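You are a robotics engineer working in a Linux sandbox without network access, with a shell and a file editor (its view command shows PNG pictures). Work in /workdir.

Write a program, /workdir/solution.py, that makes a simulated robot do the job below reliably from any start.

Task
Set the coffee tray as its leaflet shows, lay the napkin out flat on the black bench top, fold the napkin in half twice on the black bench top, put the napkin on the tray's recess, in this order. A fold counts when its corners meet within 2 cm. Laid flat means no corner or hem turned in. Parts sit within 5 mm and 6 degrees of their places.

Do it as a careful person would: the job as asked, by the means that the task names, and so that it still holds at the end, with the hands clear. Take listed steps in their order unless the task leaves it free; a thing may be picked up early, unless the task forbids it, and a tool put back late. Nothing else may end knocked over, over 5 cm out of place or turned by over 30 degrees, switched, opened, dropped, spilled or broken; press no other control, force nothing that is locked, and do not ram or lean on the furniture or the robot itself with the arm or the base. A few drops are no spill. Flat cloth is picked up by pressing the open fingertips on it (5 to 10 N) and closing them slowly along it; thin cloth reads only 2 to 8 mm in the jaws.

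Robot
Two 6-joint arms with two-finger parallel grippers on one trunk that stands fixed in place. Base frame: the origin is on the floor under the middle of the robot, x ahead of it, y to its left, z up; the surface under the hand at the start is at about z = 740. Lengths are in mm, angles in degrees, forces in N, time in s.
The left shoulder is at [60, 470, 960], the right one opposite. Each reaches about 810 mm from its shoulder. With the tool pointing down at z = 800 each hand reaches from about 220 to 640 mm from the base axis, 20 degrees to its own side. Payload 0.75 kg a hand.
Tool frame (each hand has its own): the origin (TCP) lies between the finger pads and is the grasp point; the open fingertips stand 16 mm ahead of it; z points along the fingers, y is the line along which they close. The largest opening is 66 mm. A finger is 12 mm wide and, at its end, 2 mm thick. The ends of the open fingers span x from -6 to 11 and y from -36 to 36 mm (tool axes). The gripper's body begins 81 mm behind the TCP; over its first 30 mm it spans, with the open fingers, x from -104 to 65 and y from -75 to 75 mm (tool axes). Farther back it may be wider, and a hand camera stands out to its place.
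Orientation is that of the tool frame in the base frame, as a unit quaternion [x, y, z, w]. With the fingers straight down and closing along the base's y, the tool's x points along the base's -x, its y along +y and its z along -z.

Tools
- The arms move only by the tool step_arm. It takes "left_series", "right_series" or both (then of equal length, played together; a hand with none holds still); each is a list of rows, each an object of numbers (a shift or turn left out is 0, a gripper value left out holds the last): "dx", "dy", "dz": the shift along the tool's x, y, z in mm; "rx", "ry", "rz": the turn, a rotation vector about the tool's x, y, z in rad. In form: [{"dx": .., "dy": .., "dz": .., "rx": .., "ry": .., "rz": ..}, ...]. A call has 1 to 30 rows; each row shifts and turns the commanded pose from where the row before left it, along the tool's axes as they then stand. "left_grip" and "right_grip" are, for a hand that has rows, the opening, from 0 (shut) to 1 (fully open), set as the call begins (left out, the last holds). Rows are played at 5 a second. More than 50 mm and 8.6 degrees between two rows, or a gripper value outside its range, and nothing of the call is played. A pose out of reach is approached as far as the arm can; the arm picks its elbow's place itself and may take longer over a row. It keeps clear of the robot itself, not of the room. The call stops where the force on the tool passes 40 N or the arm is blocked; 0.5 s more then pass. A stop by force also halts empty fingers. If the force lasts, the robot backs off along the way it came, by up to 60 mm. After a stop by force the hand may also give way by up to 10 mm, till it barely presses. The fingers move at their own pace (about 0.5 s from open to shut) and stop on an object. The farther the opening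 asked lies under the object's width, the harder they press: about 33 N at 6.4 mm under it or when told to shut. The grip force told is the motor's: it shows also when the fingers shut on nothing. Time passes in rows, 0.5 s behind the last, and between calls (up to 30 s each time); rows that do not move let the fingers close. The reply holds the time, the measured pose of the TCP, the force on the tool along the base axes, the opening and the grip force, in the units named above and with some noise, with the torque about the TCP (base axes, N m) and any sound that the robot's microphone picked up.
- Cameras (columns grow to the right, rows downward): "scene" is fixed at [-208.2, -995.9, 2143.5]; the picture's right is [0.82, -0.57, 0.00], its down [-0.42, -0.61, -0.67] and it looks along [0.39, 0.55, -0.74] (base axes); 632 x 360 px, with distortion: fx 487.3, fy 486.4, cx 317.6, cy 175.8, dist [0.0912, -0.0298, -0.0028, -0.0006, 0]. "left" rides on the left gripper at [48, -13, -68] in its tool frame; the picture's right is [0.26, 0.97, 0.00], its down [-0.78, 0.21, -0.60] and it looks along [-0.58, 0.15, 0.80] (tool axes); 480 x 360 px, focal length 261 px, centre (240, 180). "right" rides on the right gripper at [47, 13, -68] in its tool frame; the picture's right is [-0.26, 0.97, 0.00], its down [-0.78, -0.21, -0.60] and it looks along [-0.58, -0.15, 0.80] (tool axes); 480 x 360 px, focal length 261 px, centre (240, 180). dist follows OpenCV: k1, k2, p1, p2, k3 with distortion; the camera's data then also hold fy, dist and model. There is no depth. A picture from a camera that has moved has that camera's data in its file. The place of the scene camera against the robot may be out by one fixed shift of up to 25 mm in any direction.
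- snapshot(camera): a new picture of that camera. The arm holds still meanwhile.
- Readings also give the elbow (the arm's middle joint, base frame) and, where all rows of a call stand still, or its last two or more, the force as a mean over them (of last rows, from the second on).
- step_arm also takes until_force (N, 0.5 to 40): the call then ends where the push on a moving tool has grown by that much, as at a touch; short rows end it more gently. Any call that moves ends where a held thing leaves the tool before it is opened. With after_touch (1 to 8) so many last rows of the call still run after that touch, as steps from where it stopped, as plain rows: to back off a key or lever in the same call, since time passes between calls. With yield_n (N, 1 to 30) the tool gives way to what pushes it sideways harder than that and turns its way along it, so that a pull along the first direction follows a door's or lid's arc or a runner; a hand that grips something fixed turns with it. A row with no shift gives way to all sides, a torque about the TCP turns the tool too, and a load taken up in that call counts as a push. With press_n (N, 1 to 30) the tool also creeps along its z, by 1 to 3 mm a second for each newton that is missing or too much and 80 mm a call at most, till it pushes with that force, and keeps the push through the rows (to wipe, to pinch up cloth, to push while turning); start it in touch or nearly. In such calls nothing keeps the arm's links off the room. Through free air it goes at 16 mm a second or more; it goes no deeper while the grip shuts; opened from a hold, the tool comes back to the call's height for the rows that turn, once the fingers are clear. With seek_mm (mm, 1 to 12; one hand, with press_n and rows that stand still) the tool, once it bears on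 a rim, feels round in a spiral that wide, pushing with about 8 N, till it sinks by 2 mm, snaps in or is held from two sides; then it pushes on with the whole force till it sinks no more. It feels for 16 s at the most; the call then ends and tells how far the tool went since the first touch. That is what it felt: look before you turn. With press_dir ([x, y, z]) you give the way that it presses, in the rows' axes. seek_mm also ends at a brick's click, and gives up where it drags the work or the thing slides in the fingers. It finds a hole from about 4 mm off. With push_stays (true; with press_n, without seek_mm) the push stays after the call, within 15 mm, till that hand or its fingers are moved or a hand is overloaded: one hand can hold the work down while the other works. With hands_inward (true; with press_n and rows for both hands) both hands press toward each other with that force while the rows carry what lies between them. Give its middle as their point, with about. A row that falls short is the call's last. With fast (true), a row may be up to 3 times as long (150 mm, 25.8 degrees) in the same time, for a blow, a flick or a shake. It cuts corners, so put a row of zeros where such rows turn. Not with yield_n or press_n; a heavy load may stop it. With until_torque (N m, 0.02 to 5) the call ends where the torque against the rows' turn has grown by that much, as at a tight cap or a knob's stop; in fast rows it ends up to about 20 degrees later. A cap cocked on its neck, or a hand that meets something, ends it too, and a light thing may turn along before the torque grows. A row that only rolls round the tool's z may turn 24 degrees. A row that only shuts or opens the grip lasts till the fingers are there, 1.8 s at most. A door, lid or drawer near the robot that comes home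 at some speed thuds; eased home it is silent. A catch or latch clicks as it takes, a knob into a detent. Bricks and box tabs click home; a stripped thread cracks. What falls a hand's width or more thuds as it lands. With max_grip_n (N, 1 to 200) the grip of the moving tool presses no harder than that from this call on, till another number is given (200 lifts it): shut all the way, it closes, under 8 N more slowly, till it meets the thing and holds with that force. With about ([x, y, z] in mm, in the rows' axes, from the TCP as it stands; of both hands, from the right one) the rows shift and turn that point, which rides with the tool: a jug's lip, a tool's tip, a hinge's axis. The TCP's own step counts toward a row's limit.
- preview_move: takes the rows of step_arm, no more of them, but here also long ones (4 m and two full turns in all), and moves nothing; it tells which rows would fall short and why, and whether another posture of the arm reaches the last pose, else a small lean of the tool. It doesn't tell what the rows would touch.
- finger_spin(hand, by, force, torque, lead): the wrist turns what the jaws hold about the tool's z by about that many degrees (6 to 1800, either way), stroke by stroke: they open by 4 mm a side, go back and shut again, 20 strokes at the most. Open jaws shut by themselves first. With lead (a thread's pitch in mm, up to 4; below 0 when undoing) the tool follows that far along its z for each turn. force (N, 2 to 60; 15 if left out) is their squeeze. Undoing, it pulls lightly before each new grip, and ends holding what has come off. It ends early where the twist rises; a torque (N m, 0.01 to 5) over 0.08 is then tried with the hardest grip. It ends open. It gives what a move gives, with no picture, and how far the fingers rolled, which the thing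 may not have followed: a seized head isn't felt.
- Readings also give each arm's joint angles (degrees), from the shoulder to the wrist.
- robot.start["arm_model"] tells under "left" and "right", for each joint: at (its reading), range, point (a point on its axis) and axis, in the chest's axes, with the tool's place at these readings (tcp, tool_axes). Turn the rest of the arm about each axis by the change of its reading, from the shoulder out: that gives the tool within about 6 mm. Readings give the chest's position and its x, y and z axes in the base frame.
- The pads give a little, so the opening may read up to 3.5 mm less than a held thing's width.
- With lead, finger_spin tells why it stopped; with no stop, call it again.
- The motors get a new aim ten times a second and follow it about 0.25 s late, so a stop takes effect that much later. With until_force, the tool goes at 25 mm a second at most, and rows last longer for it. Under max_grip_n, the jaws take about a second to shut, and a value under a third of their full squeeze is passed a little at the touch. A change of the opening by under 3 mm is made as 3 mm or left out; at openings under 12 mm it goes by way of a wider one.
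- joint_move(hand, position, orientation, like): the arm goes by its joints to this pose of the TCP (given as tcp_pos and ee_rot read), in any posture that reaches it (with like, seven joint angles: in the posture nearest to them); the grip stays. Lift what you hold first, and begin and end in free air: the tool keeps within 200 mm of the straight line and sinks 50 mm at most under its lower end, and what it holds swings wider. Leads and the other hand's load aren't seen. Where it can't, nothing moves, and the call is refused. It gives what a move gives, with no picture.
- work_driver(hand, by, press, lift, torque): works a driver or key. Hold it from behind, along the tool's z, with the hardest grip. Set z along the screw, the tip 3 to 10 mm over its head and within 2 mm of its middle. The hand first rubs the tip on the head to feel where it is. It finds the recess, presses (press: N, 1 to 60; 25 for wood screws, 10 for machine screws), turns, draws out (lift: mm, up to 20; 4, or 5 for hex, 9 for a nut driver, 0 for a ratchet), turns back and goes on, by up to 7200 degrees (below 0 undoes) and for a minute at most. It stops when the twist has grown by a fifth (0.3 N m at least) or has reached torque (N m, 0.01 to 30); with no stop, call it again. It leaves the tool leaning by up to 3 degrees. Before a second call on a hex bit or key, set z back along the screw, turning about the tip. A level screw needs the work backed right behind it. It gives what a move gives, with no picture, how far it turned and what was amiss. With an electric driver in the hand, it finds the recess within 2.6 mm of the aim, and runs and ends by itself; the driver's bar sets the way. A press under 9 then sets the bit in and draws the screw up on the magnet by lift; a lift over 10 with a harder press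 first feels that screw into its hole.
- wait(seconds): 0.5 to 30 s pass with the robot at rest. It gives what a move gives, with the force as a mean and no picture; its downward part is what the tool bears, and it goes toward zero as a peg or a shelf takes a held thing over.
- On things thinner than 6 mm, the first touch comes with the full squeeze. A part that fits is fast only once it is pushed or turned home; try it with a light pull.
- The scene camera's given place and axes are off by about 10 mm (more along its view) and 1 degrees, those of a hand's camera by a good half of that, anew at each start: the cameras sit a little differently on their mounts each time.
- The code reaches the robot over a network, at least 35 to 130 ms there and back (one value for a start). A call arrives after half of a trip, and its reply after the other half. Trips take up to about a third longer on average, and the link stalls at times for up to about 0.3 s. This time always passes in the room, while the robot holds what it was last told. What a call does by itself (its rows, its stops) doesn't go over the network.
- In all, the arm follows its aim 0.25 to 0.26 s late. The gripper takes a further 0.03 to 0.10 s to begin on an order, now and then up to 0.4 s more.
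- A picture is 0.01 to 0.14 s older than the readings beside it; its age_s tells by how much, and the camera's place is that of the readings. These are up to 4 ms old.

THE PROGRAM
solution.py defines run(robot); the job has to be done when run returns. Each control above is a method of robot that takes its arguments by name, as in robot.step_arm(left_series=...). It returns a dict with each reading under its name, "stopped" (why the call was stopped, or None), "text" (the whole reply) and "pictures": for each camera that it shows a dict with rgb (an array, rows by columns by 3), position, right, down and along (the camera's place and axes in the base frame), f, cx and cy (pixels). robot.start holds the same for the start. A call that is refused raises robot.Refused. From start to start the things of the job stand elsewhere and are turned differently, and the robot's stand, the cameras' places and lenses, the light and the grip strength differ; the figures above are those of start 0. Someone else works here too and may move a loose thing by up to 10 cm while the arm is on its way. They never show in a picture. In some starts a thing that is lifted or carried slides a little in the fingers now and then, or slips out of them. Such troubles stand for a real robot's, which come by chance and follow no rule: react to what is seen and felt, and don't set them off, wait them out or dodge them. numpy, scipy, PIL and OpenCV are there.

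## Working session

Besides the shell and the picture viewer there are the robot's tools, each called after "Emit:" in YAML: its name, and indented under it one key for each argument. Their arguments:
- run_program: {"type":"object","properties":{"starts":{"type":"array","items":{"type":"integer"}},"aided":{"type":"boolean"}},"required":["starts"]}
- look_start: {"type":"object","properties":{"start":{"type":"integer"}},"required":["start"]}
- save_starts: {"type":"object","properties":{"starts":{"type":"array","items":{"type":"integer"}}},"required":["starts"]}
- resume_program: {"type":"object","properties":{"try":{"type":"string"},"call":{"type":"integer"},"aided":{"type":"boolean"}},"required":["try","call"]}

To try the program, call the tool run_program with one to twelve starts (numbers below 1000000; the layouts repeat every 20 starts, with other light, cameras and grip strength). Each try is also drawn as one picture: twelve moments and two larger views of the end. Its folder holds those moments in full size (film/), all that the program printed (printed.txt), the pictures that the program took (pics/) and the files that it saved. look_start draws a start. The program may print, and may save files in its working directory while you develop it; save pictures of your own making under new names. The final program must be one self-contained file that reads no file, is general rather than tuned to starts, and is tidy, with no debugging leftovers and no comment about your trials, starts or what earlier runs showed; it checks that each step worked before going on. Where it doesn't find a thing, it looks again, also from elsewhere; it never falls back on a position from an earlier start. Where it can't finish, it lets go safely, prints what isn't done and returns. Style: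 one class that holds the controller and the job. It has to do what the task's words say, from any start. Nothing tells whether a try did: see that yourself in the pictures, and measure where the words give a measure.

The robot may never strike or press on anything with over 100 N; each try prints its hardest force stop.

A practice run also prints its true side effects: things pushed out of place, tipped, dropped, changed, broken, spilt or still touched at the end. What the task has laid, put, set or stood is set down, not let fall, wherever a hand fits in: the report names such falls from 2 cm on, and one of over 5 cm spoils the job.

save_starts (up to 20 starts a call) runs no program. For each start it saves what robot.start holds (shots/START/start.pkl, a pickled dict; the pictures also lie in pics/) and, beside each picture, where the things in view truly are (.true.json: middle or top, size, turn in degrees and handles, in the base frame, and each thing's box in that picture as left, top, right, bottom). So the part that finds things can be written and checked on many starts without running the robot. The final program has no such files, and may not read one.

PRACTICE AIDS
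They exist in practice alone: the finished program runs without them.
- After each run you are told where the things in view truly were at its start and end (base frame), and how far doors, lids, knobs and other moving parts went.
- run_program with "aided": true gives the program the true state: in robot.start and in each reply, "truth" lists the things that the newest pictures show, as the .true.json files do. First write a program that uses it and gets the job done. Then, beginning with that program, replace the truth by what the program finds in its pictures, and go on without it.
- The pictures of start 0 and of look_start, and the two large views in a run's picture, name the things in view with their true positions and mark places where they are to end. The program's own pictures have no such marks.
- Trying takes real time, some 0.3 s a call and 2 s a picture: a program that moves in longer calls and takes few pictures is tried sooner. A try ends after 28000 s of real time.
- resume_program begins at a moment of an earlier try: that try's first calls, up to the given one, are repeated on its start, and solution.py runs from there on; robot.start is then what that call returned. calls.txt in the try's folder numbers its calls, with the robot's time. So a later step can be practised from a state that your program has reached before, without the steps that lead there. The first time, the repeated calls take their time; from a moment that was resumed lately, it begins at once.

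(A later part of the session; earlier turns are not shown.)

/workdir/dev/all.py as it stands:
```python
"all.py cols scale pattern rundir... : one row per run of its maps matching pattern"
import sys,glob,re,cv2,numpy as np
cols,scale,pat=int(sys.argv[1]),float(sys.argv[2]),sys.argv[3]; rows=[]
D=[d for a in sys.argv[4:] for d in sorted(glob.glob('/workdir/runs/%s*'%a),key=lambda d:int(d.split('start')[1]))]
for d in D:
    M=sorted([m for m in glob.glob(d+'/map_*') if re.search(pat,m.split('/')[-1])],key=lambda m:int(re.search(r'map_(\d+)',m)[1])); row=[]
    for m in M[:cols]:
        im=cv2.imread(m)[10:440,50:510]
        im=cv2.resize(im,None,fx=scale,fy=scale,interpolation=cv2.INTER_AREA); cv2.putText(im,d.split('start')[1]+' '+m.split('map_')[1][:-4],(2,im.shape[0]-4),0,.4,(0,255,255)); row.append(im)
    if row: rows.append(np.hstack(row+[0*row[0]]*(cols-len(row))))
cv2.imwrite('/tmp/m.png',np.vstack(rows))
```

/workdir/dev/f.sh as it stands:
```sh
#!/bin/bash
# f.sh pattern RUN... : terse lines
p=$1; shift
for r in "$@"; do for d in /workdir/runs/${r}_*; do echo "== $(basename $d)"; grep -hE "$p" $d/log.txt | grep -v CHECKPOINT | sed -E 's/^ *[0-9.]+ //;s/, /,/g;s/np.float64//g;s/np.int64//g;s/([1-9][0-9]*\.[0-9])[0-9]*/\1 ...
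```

Emit:
run_program:
  starts: [0,1,2,3,4,5,7,13]
  aided: true

```text
start 0: the program ran to its end; ended at 240 s after 119 calls; force stops 0; side effects: ct napkin is still touched; picture: runs/091_start0/film.png
truly, at the start (base frame, mm): small water glass middle [610.0, -238.0, 776.0], turned -57.0 degrees; brass candle dish middle [503.0, -238.0, 746.0], turned -80.0 degrees; mini pumpkin middle [724.0, -266.0, 763.0], turned -94.0 degrees; red sugar pot middle [415.0, -242.0, 759.0], turned -90.0 degrees; little cream jug middle [333.0, -235.0, 766.0], turned -163.0 degrees; little saucer middle [381.0, -321.0, 748.0], turned -96.0 degrees; green coffee cup middle [298.0, -318.0, 765.0], turned -84.0 degrees; wooden sugar lid middle [482.0, -319.0, 753.0], turned -84.0 degrees; night light candle middle [590.0, -313.0, 751.0], turned -112.0 degrees; napkin middle [500.0, 206.0, 757.0], its own corners [[496.0, 313.0, 742.0], [491.0, 222.0, 740.0], [450.0, 119.0, 741.0], [461.0, 116.0, 743.0]], 21% lying open; black bench top top [545.0, 33.0, 740.0], turned 90.0 degrees; tray's recess top [391.0, -72.0, 748.0], turned -90.0 degrees; oak coffee tray middle [460.0, -72.0, 749.0], turned -90.0 degrees; raffia spool middle [395.0, -435.0, 754.0], turned -90.0 degrees; pin frog middle [315.0, -435.0, 750.0], turned -90.0 degrees; stem tape middle [475.0, -435.0, 749.0], turned -90.0 degrees
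truly, at the end (base frame, mm): small water glass middle [610.0, -238.0, 776.0], turned -57.0 degrees; brass candle dish middle [503.0, -238.0, 746.0], turned -80.0 degrees; mini pumpkin middle [724.0, -266.0, 763.0], turned -94.0 degrees; red sugar pot middle [415.0, -242.0, 759.0], turned -90.0 degrees; little cream jug middle [333.0, -235.0, 766.0], turned -163.0 degrees; little saucer middle [381.0, -321.0, 748.0], turned -96.0 degrees; green coffee cup middle [298.0, -318.0, 765.0], turned -84.0 degrees; wooden sugar lid middle [482.0, -319.0, 753.0], turned -84.0 degrees; night light candle middle [590.0, -313.0, 751.0], turned -112.0 degrees; napkin middle [406.0, 127.0, 775.0], its own corners [[287.0, 82.0, 876.0], [299.0, 194.0, 752.0], [565.0, 217.0, 749.0], [500.0, 47.0, 741.0]], 46% lying open; black bench top top [545.0, 33.0, 740.0], turned 90.0 degrees; tray's recess top [391.0, -72.0, 748.0], turned -90.0 degrees; oak coffee tray middle [460.0, -72.0, 749.0], turned -90.0 degrees; tray leaflet middle [748.0, 220.0, 873.0], turned -91.0 degrees
truly, parts that move: brown box right front ear turns from 90 (shut) to 0 (open) degrees: -0 at the start, -0 to -0 on the way, -0 at the end; brown box inner wall turns from 90 (shut) to 0 (open) degrees: -0 at the start, -0 to -0 on the way, -0 at the end

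start 1: the program ran to its end; ended at 227 s after 125 calls; force stops 0; side effects: ct napkin is still touched; picture: runs/091_start1/film.png
truly, at the start (base frame, mm): small water glass middle [688.0, -274.0, 776.0], turned 17.0 degrees; brass candle dish middle [511.0, -239.0, 746.0], turned -103.0 degrees; mini pumpkin middle [604.0, -284.0, 763.0], turned -176.0 degrees; red sugar pot middle [408.0, -233.0, 759.0], turned -177.0 degrees; little cream jug middle [331.0, -224.0, 766.0], turned -93.0 degrees; little saucer middle [389.0, -319.0, 748.0], turned 1.0 degrees; green coffee cup middle [307.0, -320.0, 765.0], turned -90.0 degrees; wooden sugar lid middle [465.0, -320.0, 753.0], turned -90.0 degrees; night light candle middle [530.0, -308.0, 751.0], turned -99.0 degrees; napkin middle [443.0, 202.0, 761.0], its own corners [[493.0, 308.0, 741.0], [439.0, 227.0, 741.0], [359.0, 118.0, 741.0], [485.0, 200.0, 760.0]], 23% lying open; black bench top top [545.0, 33.0, 740.0], turned 90.0 degrees; tray's recess top [391.0, -72.0, 748.0], turned -90.0 degrees; oak coffee tray middle [460.0, -72.0, 749.0], turned -90.0 degrees; raffia spool middle [395.0, -435.0, 754.0], turned -90.0 degrees; pin frog middle [315.0, -435.0, 750.0], turned -90.0 degrees; stem tape middle [475.0, -435.0, 749.0], turned -90.0 degrees
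truly, at the end (base frame, mm): small water glass middle [688.0, -274.0, 776.0], turned 17.0 degrees; brass candle dish middle [511.0, -239.0, 746.0], turned -103.0 degrees; red sugar pot middle [408.0, -233.0, 759.0], turned -177.0 degrees; little cream jug middle [331.0, -224.0, 766.0], turned -93.0 degrees; little saucer middle [389.0, -319.0, 748.0], turned 1.0 degrees; napkin middle [326.0, 228.0, 768.0], its own corners [[282.0, 102.0, 814.0], [315.0, 258.0, 746.0], [317.0, 185.0, 756.0], [332.0, 192.0, 758.0]], 21% lying open; black bench top top [545.0, 33.0, 740.0], turned 90.0 degrees; oak coffee tray middle [460.0, -72.0, 749.0], turned -90.0 degrees; tray leaflet middle [745.0, 220.0, 873.0], turned -89.0 degrees
truly, parts that move: brown box right front ear turns from 90 (shut) to 0 (open) degrees: -0 at the start, -0 to -0 on the way, -0 at the end; brown box inner wall turns from 90 (shut) to 0 (open) degrees: -0 at the start, -0 to -0 on the way, -0 at the end

start 2: the program ran to its end; ended at 212 s after 117 calls; force stops 0; side effects: none; picture: runs/091_start2/film.png
truly, at the start (base frame, mm): small water glass middle [723.0, -265.0, 776.0], turned 140.0 degrees; brass candle dish middle [681.0, -425.0, 746.0], turned 75.0 degrees; mini pumpkin middle [696.0, -350.0, 763.0], turned 99.0 degrees; red sugar pot middle [354.0, -461.0, 759.0], turned -77.0 degrees; little cream jug middle [536.0, -343.0, 766.0], turned 96.0 degrees; little saucer middle [430.0, -359.0, 748.0], turned 71.0 degrees; green coffee cup middle [300.0, -361.0, 765.0], turned -79.0 degrees; wooden sugar lid middle [494.0, -455.0, 753.0], turned -147.0 degrees; night light candle middle [602.0, -407.0, 751.0], turned 108.0 degrees; napkin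 middle [416.0, 140.0, 760.0], its own corners [[466.0, 237.0, 741.0], [413.0, 145.0, 741.0], [336.0, 71.0, 741.0], [308.0, 143.0, 741.0]], 22% lying open; black bench top top [545.0, -67.0, 740.0], turned 90.0 degrees; tray's recess top [391.0, -172.0, 748.0], turned -90.0 degrees; oak coffee tray middle [460.0, -172.0, 749.0], turned -90.0 degrees; pin frog middle [315.0, -535.0, 750.0], turned -90.0 degrees; raffia spool middle [395.0, -535.0, 754.0], turned -90.0 degrees; stem tape middle [475.0, -535.0, 749.0], turned -90.0 degrees
truly, at the end (base frame, mm): small water glass middle [723.0, -265.0, 776.0], turned 140.0 degrees; brass candle dish middle [681.0, -425.0, 746.0], turned 75.0 degrees; mini pumpkin middle [696.0, -350.0, 763.0], turned 99.0 degrees; red sugar pot middle [354.0, -461.0, 759.0], turned -77.0 degrees; little cream jug middle [536.0, -343.0, 766.0], turned 96.0 degrees; little saucer middle [430.0, -359.0, 748.0], turned 71.0 degrees; green coffee cup middle [300.0, -361.0, 765.0], turned -79.0 degrees; wooden sugar lid middle [494.0, -455.0, 753.0], turned -147.0 degrees; night light candle middle [602.0, -407.0, 751.0], turned 108.0 degrees; napkin middle [436.0, 148.0, 742.0], its own corners [[314.0, -9.0, 741.0], [594.0, 20.0, 747.0], [561.0, 311.0, 741.0], [283.0, 272.0, 742.0]], 94% lying open; black bench top top [545.0, -67.0, 740.0], turned 90.0 degrees; tray's recess top [391.0, -172.0, 748.0], turned -90.0 degrees; pin frog middle [315.0, -535.0, 750.0], turned -90.0 degrees; raffia spool middle [395.0, -535.0, 754.0], turned -90.0 degrees; stem tape middle [475.0, -535.0, 749.0], turned -90.0 degrees; brown box inner wall middle [430.0, -632.0, 741.0], turned to -0.0 degrees (shut 90.0, open 0.0)
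truly, parts that move: brown box inner wall turns from 90 (shut) to 0 (open) degrees: -0 at the start, -0 to -0 on the way, -0 at the end

start 3: the program ran to its end; ended at 261 s after 138 calls; force stops 0; side effects: ct napkin is still touched; picture: runs/091_start3/film.png
truly, at the start (base frame, mm): small water glass middle [720.0, -286.0, 776.0], turned -63.0 degrees; brass candle dish middle [595.0, -343.0, 746.0], turned 164.0 degrees; mini pumpkin middle [755.0, -382.0, 763.0], turned -146.0 degrees; red sugar pot middle [467.0, -345.0, 759.0], turned -162.0 degrees; little cream jug middle [367.0, -344.0, 766.0], turned -61.0 degrees; little saucer middle [387.0, -420.0, 748.0], turned -90.0 degrees; green coffee cup middle [287.0, -413.0, 765.0], turned -95.0 degrees; wooden sugar lid middle [465.0, -420.0, 753.0], turned -90.0 degrees; night light candle middle [578.0, -421.0, 751.0], turned 58.0 degrees; napkin middle [404.0, 101.0, 757.0], its own corners [[471.0, 205.0, 748.0], [407.0, 130.0, 741.0], [288.0, 36.0, 741.0], [438.0, 72.0, 760.0]], 24% lying open; black bench top top [545.0, -67.0, 740.0], turned 90.0 degrees; tray's recess top [391.0, -172.0, 748.0], turned -90.0 degrees; raffia spool middle [395.0, -535.0, 754.0], turned -90.0 degrees; pin frog middle [315.0, -535.0, 750.0], turned -90.0 degrees; stem tape middle [475.0, -535.0, 749.0], turned -90.0 degrees; oak coffee tray middle [460.0, -172.0, 749.0], turned -90.0 degrees
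truly, at the end (base frame, mm): small water glass middle [720.0, -286.0, 776.0], turned -63.0 degrees; brass candle dish middle [595.0, -343.0, 746.0], turned 164.0 degrees; mini pumpkin middle [755.0, -382.0, 763.0], turned -146.0 degrees; red sugar pot middle [467.0, -345.0, 759.0], turned -162.0 degrees; little cream jug middle [367.0, -344.0, 766.0], turned -61.0 degrees; little saucer middle [387.0, -420.0, 748.0], turned -90.0 degrees; green coffee cup middle [287.0, -413.0, 765.0], turned -95.0 degrees; wooden sugar lid middle [465.0, -420.0, 753.0], turned -90.0 degrees; night light candle middle [578.0, -421.0, 751.0], turned 58.0 degrees; napkin middle [416.0, 184.0, 747.0], its own corners [[289.0, 20.0, 741.0], [548.0, 141.0, 741.0], [455.0, 380.0, 744.0], [422.0, 169.0, 741.0]], 45% lying open; black bench top top [545.0, -67.0, 740.0], turned 90.0 degrees; tray's recess top [391.0, -172.0, 748.0], turned -90.0 degrees; oak coffee tray middle [460.0, -172.0, 749.0], turned -90.0 degrees
truly, parts that move: brown box inner wall turns from 90 (shut) to 0 (open) degrees: -0 at the start, -0 to -0 on the way, -0 at the end; brown box right front ear turns from 90 (shut) to 0 (open) degrees: -0 at the start, -0 to -0 on the way, -0 at the end; brown box wall top turns from 90 (shut) to 0 (open) degrees: -0 at the start, -0 to -0 on the way, -0 at the end; brown box front wall turns from 90 (shut) to 0 (open) degrees: -0 at the start, -0 to -0 on the way, -0 at the end

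start 4: the program ran to its end; ended at 268 s after 148 calls; force stops 0; side effects: ct napkin is still touched; picture: runs/091_start4/film.png
truly, at the start (base frame, mm): small water glass middle [683.0, -231.0, 776.0], turned 0.0 degrees; brass candle dish middle [420.0, -241.0, 746.0], turned -72.0 degrees; mini pumpkin middle [682.0, -311.0, 763.0], turned -70.0 degrees; red sugar pot middle [596.0, -243.0, 759.0], turned 176.0 degrees; little cream jug middle [295.0, -237.0, 766.0], turned -77.0 degrees; little saucer middle [389.0, -357.0, 748.0], turned -179.0 degrees; green coffee cup middle [300.0, -314.0, 765.0], turned -94.0 degrees; wooden sugar lid middle [507.0, -251.0, 753.0], turned -83.0 degrees; night light candle middle [527.0, -328.0, 751.0], turned -95.0 degrees; napkin middle [486.0, 178.0, 761.0], its own corners [[517.0, 292.0, 745.0], [486.0, 199.0, 741.0], [412.0, 49.0, 741.0], [525.0, 215.0, 771.0]], 26% lying open; black bench top top [545.0, 33.0, 740.0], turned 90.0 degrees; tray's recess top [391.0, -72.0, 748.0], turned -90.0 degrees; oak coffee tray middle [460.0, -72.0, 749.0], turned -90.0 degrees; raffia spool middle [395.0, -435.0, 754.0], turned -90.0 degrees; pin frog middle [315.0, -435.0, 750.0], turned -90.0 degrees; stem tape middle [475.0, -435.0, 749.0], turned -90.0 degrees
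truly, at the end (base frame, mm): small water glass middle [683.0, -231.0, 776.0], turned 0.0 degrees; brass candle dish middle [420.0, -241.0, 746.0], turned -72.0 degrees; little cream jug middle [295.0, -237.0, 766.0], turned -77.0 degrees; green coffee cup middle [300.0, -314.0, 765.0], turned -94.0 degrees; wooden sugar lid middle [507.0, -251.0, 753.0], turned -83.0 degrees; night light candle middle [527.0, -328.0, 751.0], turned -95.0 degrees; napkin middle [414.0, 145.0, 764.0], its own corners [[291.0, 81.0, 867.0], [526.0, 65.0, 759.0], [568.0, 252.0, 749.0], [297.0, 241.0, 741.0]], 59% lying open; black bench top top [545.0, 33.0, 740.0], turned 90.0 degrees; oak coffee tray middle [460.0, -72.0, 749.0], turned -90.0 degrees; tray leaflet middle [739.0, 213.0, 873.0], turned -90.0 degrees
truly, parts that move: brown box right front ear turns from 90 (shut) to 0 (open) degrees: -0 at the start, -0 to -0 on the way, -0 at the end; brown box inner wall turns from 90 (shut) to 0 (open) degrees: -0 at the start, -0 to -0 on the way, -0 at the end

start 5: the program ran to its end; ended at 250 s after 132 calls; force stops 0; side effects: ct napkin is still touched; picture: runs/091_start5/film.png
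truly, at the start (base frame, mm): small water glass middle [592.0, -371.0, 776.0], turned -83.0 degrees; brass candle dish middle [503.0, -337.0, 746.0], turned -104.0 degrees; mini pumpkin middle [707.0, -294.0, 763.0], turned 153.0 degrees; red sugar pot middle [420.0, -341.0, 759.0], turned -178.0 degrees; little cream jug middle [336.0, -332.0, 766.0], turned -57.0 degrees; little saucer middle [422.0, -421.0, 748.0], turned -30.0 degrees; green coffee cup middle [322.0, -438.0, 765.0], turned -36.0 degrees; wooden sugar lid middle [747.0, -380.0, 753.0], turned -152.0 degrees; night light candle middle [532.0, -440.0, 751.0], turned 93.0 degrees; napkin middle [428.0, 58.0, 759.0], its own corners [[449.0, 180.0, 742.0], [434.0, 80.0, 741.0], [342.0, -50.0, 741.0], [469.0, 58.0, 751.0]], 22% lying open; black bench top top [545.0, -67.0, 740.0], turned 90.0 degrees; tray's recess top [391.0, -172.0, 748.0], turned -90.0 degrees; oak coffee tray middle [460.0, -172.0, 749.0], turned -90.0 degrees; raffia spool middle [395.0, -535.0, 754.0], turned -90.0 degrees; pin frog middle [315.0, -535.0, 750.0], turned -90.0 degrees; stem tape middle [475.0, -535.0, 749.0], turned -90.0 degrees
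truly, at the end (base frame, mm): small water glass middle [592.0, -371.0, 776.0], turned -83.0 degrees; brass candle dish middle [503.0, -337.0, 746.0], turned -104.0 degrees; red sugar pot middle [420.0, -341.0, 759.0], turned -178.0 degrees; little cream jug middle [336.0, -332.0, 766.0], turned -57.0 degrees; little saucer middle [422.0, -421.0, 748.0], turned -30.0 degrees; green coffee cup middle [322.0, -438.0, 765.0], turned -36.0 degrees; wooden sugar lid middle [747.0, -380.0, 753.0], turned -152.0 degrees; night light candle middle [532.0, -440.0, 751.0], turned 93.0 degrees; napkin middle [460.0, 107.0, 749.0], its own corners [[297.0, 23.0, 801.0], [554.0, 25.0, 741.0], [599.0, 178.0, 741.0], [354.0, 261.0, 743.0]], 76% lying open; oak coffee tray middle [460.0, -172.0, 749.0], turned -90.0 degrees; tray leaflet middle [741.0, 97.0, 873.0], turned -89.0 degrees
truly, parts that move: brown box inner wall turns from 90 (shut) to 0 (open) degrees: -0 at the start, -0 to -0 on the way, -0 at the end; brown box right front ear turns from 90 (shut) to 0 (open) degrees: -0 at the start, -0 to -0 on the way, -0 at the end; brown box wall top turns from 90 (shut) to 0 (open) degrees: -0 at the start, -0 to -0 on the way, -0 at the end

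start 7: the program ran to its end; ended at 242 s after 137 calls; force stops 0; side effects: ct napkin is still touched; picture: runs/091_start7/film.png
truly, at the start (base frame, mm): small water glass middle [581.0, -346.0, 776.0], turned -99.0 degrees; brass candle dish middle [508.0, -340.0, 746.0], turned -91.0 degrees; mini pumpkin middle [552.0, -435.0, 763.0], turned -37.0 degrees; red sugar pot middle [428.0, -341.0, 759.0], turned -105.0 degrees; little cream jug middle [346.0, -338.0, 766.0], turned 2.0 degrees; little saucer middle [395.0, -426.0, 748.0], turned -90.0 degrees; green coffee cup middle [302.0, -416.0, 765.0], turned -82.0 degrees; wooden sugar lid middle [465.0, -420.0, 753.0], turned -90.0 degrees; night light candle middle [730.0, -271.0, 751.0], turned -150.0 degrees; napkin middle [502.0, 84.0, 755.0], its own corners [[531.0, 180.0, 741.0], [486.0, 103.0, 740.0], [418.0, 3.0, 741.0], [510.0, 64.0, 776.0]], 23% lying open; black bench top top [545.0, -67.0, 740.0], turned 90.0 degrees; tray's recess top [391.0, -172.0, 748.0], turned -90.0 degrees; stem tape middle [475.0, -535.0, 749.0], turned -90.0 degrees; raffia spool middle [395.0, -535.0, 754.0], turned -90.0 degrees; votive middle [555.0, -530.0, 753.0], turned -90.0 degrees; oak coffee tray middle [460.0, -172.0, 749.0], turned -90.0 degrees
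truly, at the end (base frame, mm): small water glass middle [581.0, -346.0, 776.0], turned -99.0 degrees; brass candle dish middle [508.0, -340.0, 746.0], turned -91.0 degrees; mini pumpkin middle [552.0, -435.0, 763.0], turned -37.0 degrees; red sugar pot middle [428.0, -341.0, 759.0], turned -105.0 degrees; little saucer middle [395.0, -426.0, 748.0], turned -90.0 degrees; green coffee cup middle [302.0, -416.0, 765.0], turned -82.0 degrees; wooden sugar lid middle [465.0, -420.0, 753.0], turned -90.0 degrees; napkin middle [420.0, 104.0, 751.0], its own corners [[290.0, 15.0, 795.0], [279.0, 193.0, 741.0], [558.0, 243.0, 741.0], [541.0, -37.0, 741.0]], 75% lying open; oak coffee tray middle [460.0, -172.0, 749.0], turned -90.0 degrees; tray leaflet middle [739.0, 113.0, 873.0], turned -90.0 degrees
truly, parts that move: brown box inner wall turns from 90 (shut) to 0 (open) degrees: -0 at the start, -0 to -0 on the way, -0 at the end

start 13: the program ran to its end; ended at 237 s after 123 calls; force stops 0; side effects: ct napkin is still touched; picture: runs/091_start13/film.png
truly, at the start (base frame, mm): small water glass middle [597.0, -153.0, 776.0], turned -92.0 degrees; brass candle dish middle [509.0, -164.0, 746.0], turned -83.0 degrees; mini pumpkin middle [604.0, -225.0, 763.0], turned -86.0 degrees; red sugar pot middle [414.0, -143.0, 759.0], turned -74.0 degrees; little cream jug middle [334.0, -129.0, 766.0], turned 69.0 degrees; little saucer middle [387.0, -220.0, 748.0], turned -90.0 degrees; green coffee cup middle [300.0, -226.0, 765.0], turned 106.0 degrees; wooden sugar lid middle [471.0, -234.0, 753.0], turned 0.0 degrees; night light candle middle [682.0, -209.0, 751.0], turned 21.0 degrees; napkin middle [478.0, 300.0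, 755.0], its own corners [[500.0, 413.0, 741.0], [460.0, 335.0, 741.0], [339.0, 251.0, 741.0], [481.0, 225.0, 745.0]], 26% lying open; black bench top top [545.0, 133.0, 740.0], turned 90.0 degrees; tray's recess top [391.0, 28.0, 748.0], turned -90.0 degrees; oak coffee tray middle [460.0, 28.0, 749.0], turned -90.0 degrees; pin frog middle [315.0, -335.0, 750.0], turned -90.0 degrees; raffia spool middle [395.0, -335.0, 754.0], turned -90.0 degrees; stem tape middle [475.0, -335.0, 749.0], turned -90.0 degrees
truly, at the end (base frame, mm): brass candle dish middle [509.0, -164.0, 746.0], turned -83.0 degrees; mini pumpkin middle [604.0, -225.0, 763.0], turned -86.0 degrees; red sugar pot middle [414.0, -143.0, 759.0], turned -74.0 degrees; napkin middle [368.0, 190.0, 802.0], its own corners [[511.0, 213.0, 742.0], [440.0, 107.0, 753.0], [267.0, 162.0, 935.0], [316.0, 190.0, 748.0]], 26% lying open; black bench top top [545.0, 133.0, 740.0], turned 90.0 degrees; tray's recess top [391.0, 28.0, 748.0], turned -90.0 degrees; oak coffee tray middle [460.0, 28.0, 749.0], turned -90.0 degrees; tray leaflet middle [746.0, 301.0, 873.0], turned -90.0 degrees
truly, parts that move: brown box right front ear turns from 90 (shut) to 0 (open) degrees: -0 at the start, -0 to -0 on the way, -0 at the end; brown box inner wall turns from 90 (shut) to 0 (open) degrees: -0 at the start, -0 to -0 on the way, -0 at the end
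```

```bash
cd /workdir; python3 dev/all.py 7 0.5 "survey" 091; W=150 dev/f.sh "#[0-9]+ (caught|lowest|LAY|ALOFT|STOPPED|RESULT|DRAG)|TRUTH (caught|survey)" 091 | sed -E 's/ +/ /g; s/TRUTH survey ([0-9.]+) .*\]\] /S \1 /' | cut -c1-125
```

```text
== 091_start0
#7 S 0.21 0.21 803
#21 lowest [ 10. -19. -252.] 2.1
#26 caught 1.4 [ 0.6 -0.7 0.3] 257 [ 51. 34. 58. 92. 43. -95.]
#26 TRUTH caught [[-5,7,-19],[-6,10,20],[-32,45,188],[59,66,176]] 0.1 1444
#27 TRUTH caught [[365,136,1147],[364,139,1187],[338,174,1355],[429,196,1343]] 0.1 1444
#33 LAY toward 265 {'left': 2,'right': 1.4}
#44 S 0.30 0.33 789
#58 LAY sideways 239 {'left': 1.4,'right': 1.4}
#69 S 0.51 0.49 900
#84 LAY toward 298 {'left': 2,'right': 1.4}
#95 S 0.37 0.4 787
#108 LAY sideways 237 {'left': 1.7,'right': 1.4}
#119 S 0.47 0.46 902
#119 RESULT budget
== 091_start1
#7 S 0.22 0.23 797
#20 lowest [ 18. 33. -300.] 6.6
#25 caught 1.8 [ 1. -0. -0.3] 304 [ 53. 48. 41. 92. 42. -88.]
#25 TRUTH caught [[2,39,-23],[-33,-36,80],[-17,-10,268],[-45,-84,147]] 0.09 1439
#26 TRUTH caught [[373,221,1095],[337,144,1199],[353,171,1387],[326,97,1266]] 0.09 1439
#32 LAY toward 315 {'left': 2.1,'right': 1.8}
#43 S 0.40 0.42 770
#56 LAY sideways 222 {'left': 2.4,'right': 1.8}
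#67 S 0.54 0.49 889
#84 LAY toward 293 {'left': 2.1,'right': 1.8}
#95 S 0.35 0.37 785
#113 LAY sideways 297 {'left': 0.3,'right': 1.8}
#125 S 0.22 0.21 846
#125 RESULT budget
== 091_start13
#7 S 0.25 0.26 793
#20 lowest [ 11. -29. -275.] 7
#25 caught 1.6 [0.3 0.3 0.1] 278 [ 53. 40. 50. 89. 43. -87.]
#25 TRUTH caught [[-20,57,255],[-37,20,122],[-3,16,-24],[13,49,111]] 0.1 1462
#26 TRUTH caught [[348,215,1405],[331,177,1272],[365,174,1125],[382,206,1261]] 0.09 1462
#35 LAY toward 326 {'left': 2.3,'right': 1.6}
#46 S 0.42 0.43 776
#60 LAY sideways 229 {'left': 2.3,'right': 1.6}
#65 STOPPED None ["row 1 (row 1: the arm can't take that pose from this posture; short by 0 mm and 3 degrees)"]
#72 S 0.42 0.37 939
#88 LAY toward 249 {'left': 1.7,'right': 1.6}
#99 S 0.36 0.38 774
#112 LAY sideways 204 {'left': 1.7,'right': 1.6}
#123 S 0.31 0.27 961
#123 RESULT budget
== 091_start2
#7 S 0.22 0.22 808
#20 lowest [ 25. 10. -247.] 10.4
#26 caught 1.4 [-0.2 -0.4 2.3] 252 [ 48. 27. 68. 97. 43. -96.]
#26 TRUTH caught [[7,37,-32],[-7,-61,21],[-41,-20,159],[-33,10,109]] 0.11 1448
#27 TRUTH caught [[389,135,1141],[374,36,1195],[340,76,1333],[348,108,1283]] 0.1 1448
#36 LAY toward 295 {'left': 2.2,'right': 1.4}
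#47 S 0.58 0.64 762
#72 LAY sideways 264 {'left': 1.9,'right': 1.4}
#82 S 0.81 0.86 767
#97 LAY toward 226 {'left': 1.4,'right': 1.4}
#108 S 0.87 0.93 758
#117 S 0.93 0.94 753
#117 RESULT budget
== 091_start3
#7 S 0.23 0.24 799
#21 lowest [ 4. 25. -222.] 8.3
#27 caught 1.6 [-0.3 -0.4 4.9] 226 [ 51. 31. 57. 87. 45. -86.]
#27 TRUTH caught [[-17,-16,189],[-20,-50,109],[-14,3,-24],[26,-89,87]] 0.09 1460
#28 TRUTH caught [[343,102,1391],[339,68,1311],[346,122,1177],[387,29,1289]] 0.09 1460
#42 LAY toward 324 {'left': 2.4,'right': 1.8}
#53 S 0.33 0.35 785
#86 STOPPED stopped in row 6 (left hand): the held thing left the tool; the commanded pose is now the measured one []
#86 ALOFT ['right']
#99 S 0.30 0.33 779
#112 lowest [ 24. -9. -297.] 3.4
#117 caught 1.5 [-1.7 -1.3 -0.9] 299 [ 47. 28. 76. 102. 47. -108.]
#117 TRUTH caught [[-6,20,-22],[-59,-9,112],[-37,10,261],[40,-34,97]] 0.08 1445
#118 TRUTH caught [[377,105,1106],[324,75,1240],[346,95,1390],[426,50,1226]] 0.08 1445
#127 LAY toward 341 {'left': 1.9,'right': 1.5}
#138 S 0.42 0.45 771
#138 RESULT budget
== 091_start4
#7 S 0.24 0.26 796
#21 lowest [ 33. 10. -327.] 6.2
#27 caught 1.8 [ 0.9 0.3 -0.2] 330 [ 51. 45. 52. 98. 45. -101.]
#27 TRUTH caught [[0,4,-14],[3,-75,131],[-51,-2,321],[-40,51,94]] 0.1 1436
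#28 TRUTH caught [[389,167,1081],[392,88,1226],[337,160,1417],[348,215,1190]] 0.1 1436
#35 LAY toward 346 {'left': 1.8,'right': 1.4}
#46 S 0.27 0.31 770
#72 LAY sideways 257 {'left': 1.4,'right': 1.4}
#83 S 0.54 0.52 876
#101 LAY toward 347 {'left': 2.8,'right': 1.4}
#113 S 0.44 0.46 770
#137 LAY sideways 241 {'left': 1.8,'right': 1.4}
#148 S 0.62 0.59 883
#148 RESULT budget
== 091_start5
#7 S 0.22 0.22 807
#20 lowest [ -17. -24. -246.] 5.8
#25 caught 1.8 [ 0.8 -0.2 -0.5] 250 [ 49. 18. 82. 100. 46. -106.]
#25 TRUTH caught [[36,52,219],[2,51,140],[0,22,-25],[1,64,92]] 0.09 1453
#26 TRUTH caught [[371,118,1393],[338,117,1313],[334,88,1147],[337,129,1265]] 0.09 1453
#37 LAY toward 325 {'left': 1.7,'right': 1.5}
#48 S 0.41 0.44 768
#58 STOPPED stopped in row 5 (left hand): the held thing left the tool; the commanded pose is now the measured one []
#69 S 0.44 0.46 769
#82 lowest [ 71. -8. -306.] 1.7
#87 caught 1.5 [ 0.6 0.7 -1.3] 318 [ 45. 32. 70. 103. 45. -109.]
#87 TRUTH caught [[2,4,-17],[-98,7,85],[-75,19,281],[-90,30,108]] 0.12 1445
#88 TRUTH caught [[423,89,1097],[321,91,1201],[345,104,1396],[330,115,1223]] 0.12 1445
#96 LAY toward 353 {'left': 2,'right': 1.5}
#107 S 0.34 0.38 770
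#121 LAY sideways 254 {'left': 1.7,'right': 1.5}
#132 S 0.69 0.76 810
#132 RESULT budget
== 091_start7
#7 S 0.22 0.23 789
#21 lowest [ 52. 13. -296.] 5.1
#26 caught 1.7 [0.8 1.2 1.2] 306 [ 46. 34. 66. 104. 45. -102.]
#26 TRUTH caught [[-1,12,-19],[-67,-3,74],[-76,2,278],[-74,-30,85]] 0.11 1443
#27 TRUTH caught [[408,116,1103],[341,101,1197],[333,106,1401],[335,75,1209]] 0.11 1443
#34 LAY toward 330 {'left': 1.9,'right': 1.7}
#46 S 0.41 0.45 766
#60 LAY sideways 243 {'left': 1.9,'right': 1.7}
#71 S 0.62 0.69 808
#101 LAY toward 321 {'left': 2.2,'right': 1.7}
#112 S 0.40 0.43 773
#126 LAY sideways 237 {'left': 2.2,'right': 1.7}
#137 S 0.66 0.75 811
#137 RESULT budget
```

View /tmp/m.png

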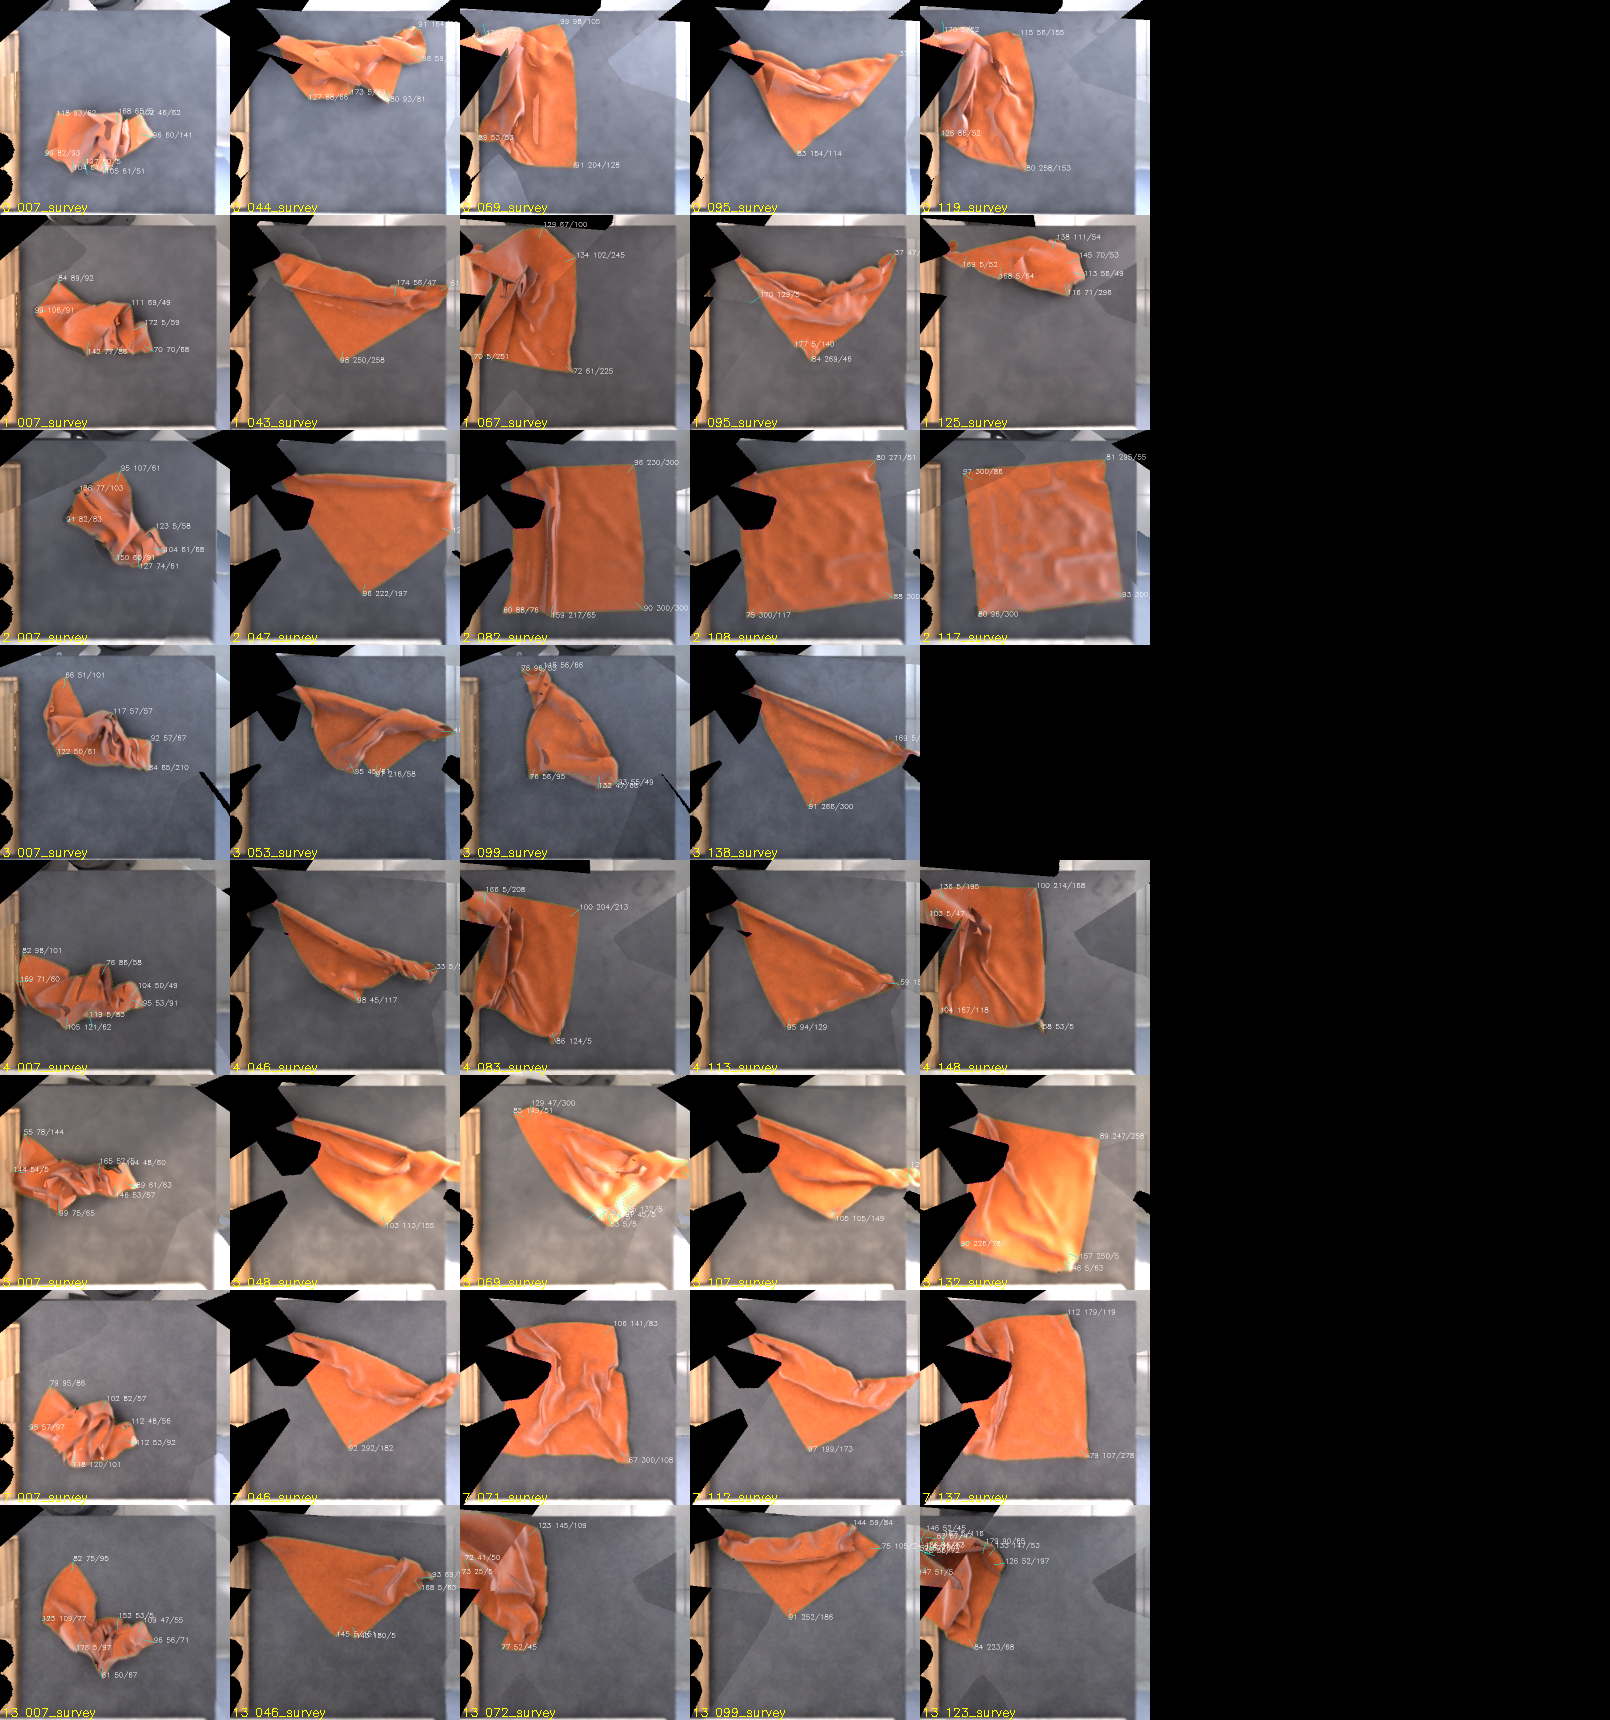

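```bash
cd /workdir && for s in 0 2 4 7; do echo "== $s"; grep -E "pull|LAY" runs/091_start$s/log.txt | awk '{if($3=="pull") printf "%s:%s/%s ",$4,$5,$6; else print "-> "$4,$5}'; done; W=130 dev/f.sh "corner|firm" 091 | grep -v "firm left [12]\.[0-9] " | sed -E 's/ +/ /g' | head -70
```

```text
== 0
246:1.0/-0.4 257:-0.3/1.1 270:1.9/0.9 -> toward 265
232:1.5/-4.5 240:2.3/-3.5 244:3.7/-2.9 -> sideways 239
267:0.9/1.2 280:1.3/-0.6 292:2.0/-0.4 303:2.5/-0.3 -> toward 298
236:-0.3/5.4 242:2.2/7.3 -> sideways 237
== 2
241:-0.1/14.8 253:0.6/13.9 264:-0.0/13.3 276:0.3/12.2 287:0.5/11.9 300:1.2/10.2 -> toward 295
261:1.1/-4.8 267:2.0/-2.9 269:3.7/-2.1 -> sideways 264
203:1.8/-11.0 216:1.1/-10.3 226:2.3/-9.8 231:3.7/-6.3 -> toward 226
== 4
321:3.2/8.1 331:2.3/8.0 341:3.1/8.8 351:4.4/7.5 -> toward 346
238:0.9/0.8 251:0.7/0.3 262:2.5/1.0 -> sideways 257
282:2.1/7.9 294:2.3/7.5 306:2.5/6.8 317:2.5/6.2 329:2.3/5.1 340:2.5/5.4 352:4.4/4.7 -> toward 347
242:2.3/13.6 246:4.1/12.7 -> sideways 241
== 7
300:1.0/15.2 312:0.6/15.7 324:1.4/14.0 335:2.0/13.1 -> toward 330
239:0.8/-11.2 245:2.1/-10.5 248:3.1/-7.2 -> sideways 243
304:1.9/-9.3 315:0.6/-7.7 326:2.0/-7.9 -> toward 321
235:2.3/-10.5 240:3.2/-8.9 242:4.7/-6.8 -> sideways 237
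== 091_start0
#46 corner left [187. 272.] 85 [107,59] 28
#71 corner left [306. 187.] 93 [179,123] 8
#78 firm left 2 [0.91 0.22 1.7 ] [-1,1.5,11.2] -138 42 0
#97 corner left [282. 171.] 85 [256,110] 12
== 091_start1
#45 corner left [265. 179.] 98 [255,268] 16
#52 firm left 3.1 [-0.33 -0.21 1.7 ] [-4.9,2.6,11.2] 166 -14 0
#69 corner left [286. 185.] 75 [69,117] 29
#97 corner left [262. 200.] 85 [244,123] 16
#104 firm left 1 [ 0.04 -4 1.9] [-2.1,0.7,8.8] 177 -3 0
== 091_start13
#48 corner left [232. 172.] 146 [5,103] 70
#55 firm left 3.6 [ 0.16 -0.99 2.8] [-0.5,0,10.4] 149 -31 0
#74 corner left [257. 44.] 81 [54,44] 40
#101 corner left [198. 158.] 90 [269,196] 10
== 091_start2
#49 corner left [301. 224.] 97 [221,110] 14
#56 firm left 0 [3 1.3 2.9] [-7.2,5.2,12.1] 170 -10 0
#60 corner left [309. 215.] 92 [241,122] 9
#67 firm left 3.9 [ 0.39 -2.3 2.7] [4.9,-3.6,12.8] 169 -11 0
#84 corner left [ 38. 307.] 95 [225,274] 13
== 091_start3
#55 corner left [225. 202.] 123 [42,64] 69
#62 firm left 0 [2.3 3.6 2] [-4.6,4.7,7.2] -169 11 0
#66 corner left [230. 210.] 113 [43,106] 54
#73 firm left 0 [5.9 4.9 2.1] [-2.3,3.5,11.6] -179 1 0
#77 corner left [234. 209.] 109 [42,113] 53
#106 firm left 8.7 [-1.2 -0.32 1.9 ] [-0.1,1.3,10.4] 60 -120 0
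== 091_start4
#15 firm left 6.3 [-0.39 -1.6 1.4] [5.3,-5.9,12.4] 33 -99 0
#48 corner left [254. 216.] 95 [45,92] 32
#56 firm left 0 [4.3 1.3 3.2] [-5.3,3.9,6.9] -161 19 0
#60 corner left [259. 202.] 100 [54,105] 32
#85 corner left [337. 143.] 91 [90,5] 61
#115 corner left [306. 156.] 99 [99,99] 17
#122 firm left 0 [ 2.6 -1.3 2.8] [-6.6,3.8,9] 168 -12 0
#126 corner left [307. 136.] 95 [261,215] 14
#133 firm left 3.5 [-0.38 -5.4 2.5] [6.3,-3.7,11.8] 158 -22 0
== 091_start5
#14 firm left 3.4 [-0.38 -1.5 2.8] [-0.2,-0.2,14] -111 -111 0
#50 corner left [272. 266.] 105 [164,97] 25
#57 firm left 6.9 [ 0.7 -5.7 3.4] [1,-1.6,14] -174 6 0
#109 corner left [260. 248.] 103 [72,115] 38
#116 firm left 3.9 [ 3.3 -0.8 3.9] [-1.8,1.8,12.3] -171 9 0
== 091_start7
#48 corner left [289. 197.] 92 [280,97] 9
#73 corner left [ 45. 265.] 108 [108,82] 28
#81 firm left 0 [ 1.4 -0.02 2.3] [-2.2,2.3,8.4] -45 -45 0
#89 corner left [311. 302.] 67 [200,99] 42
#114 corner left [292. 196.] 97 [203,102] 12
```

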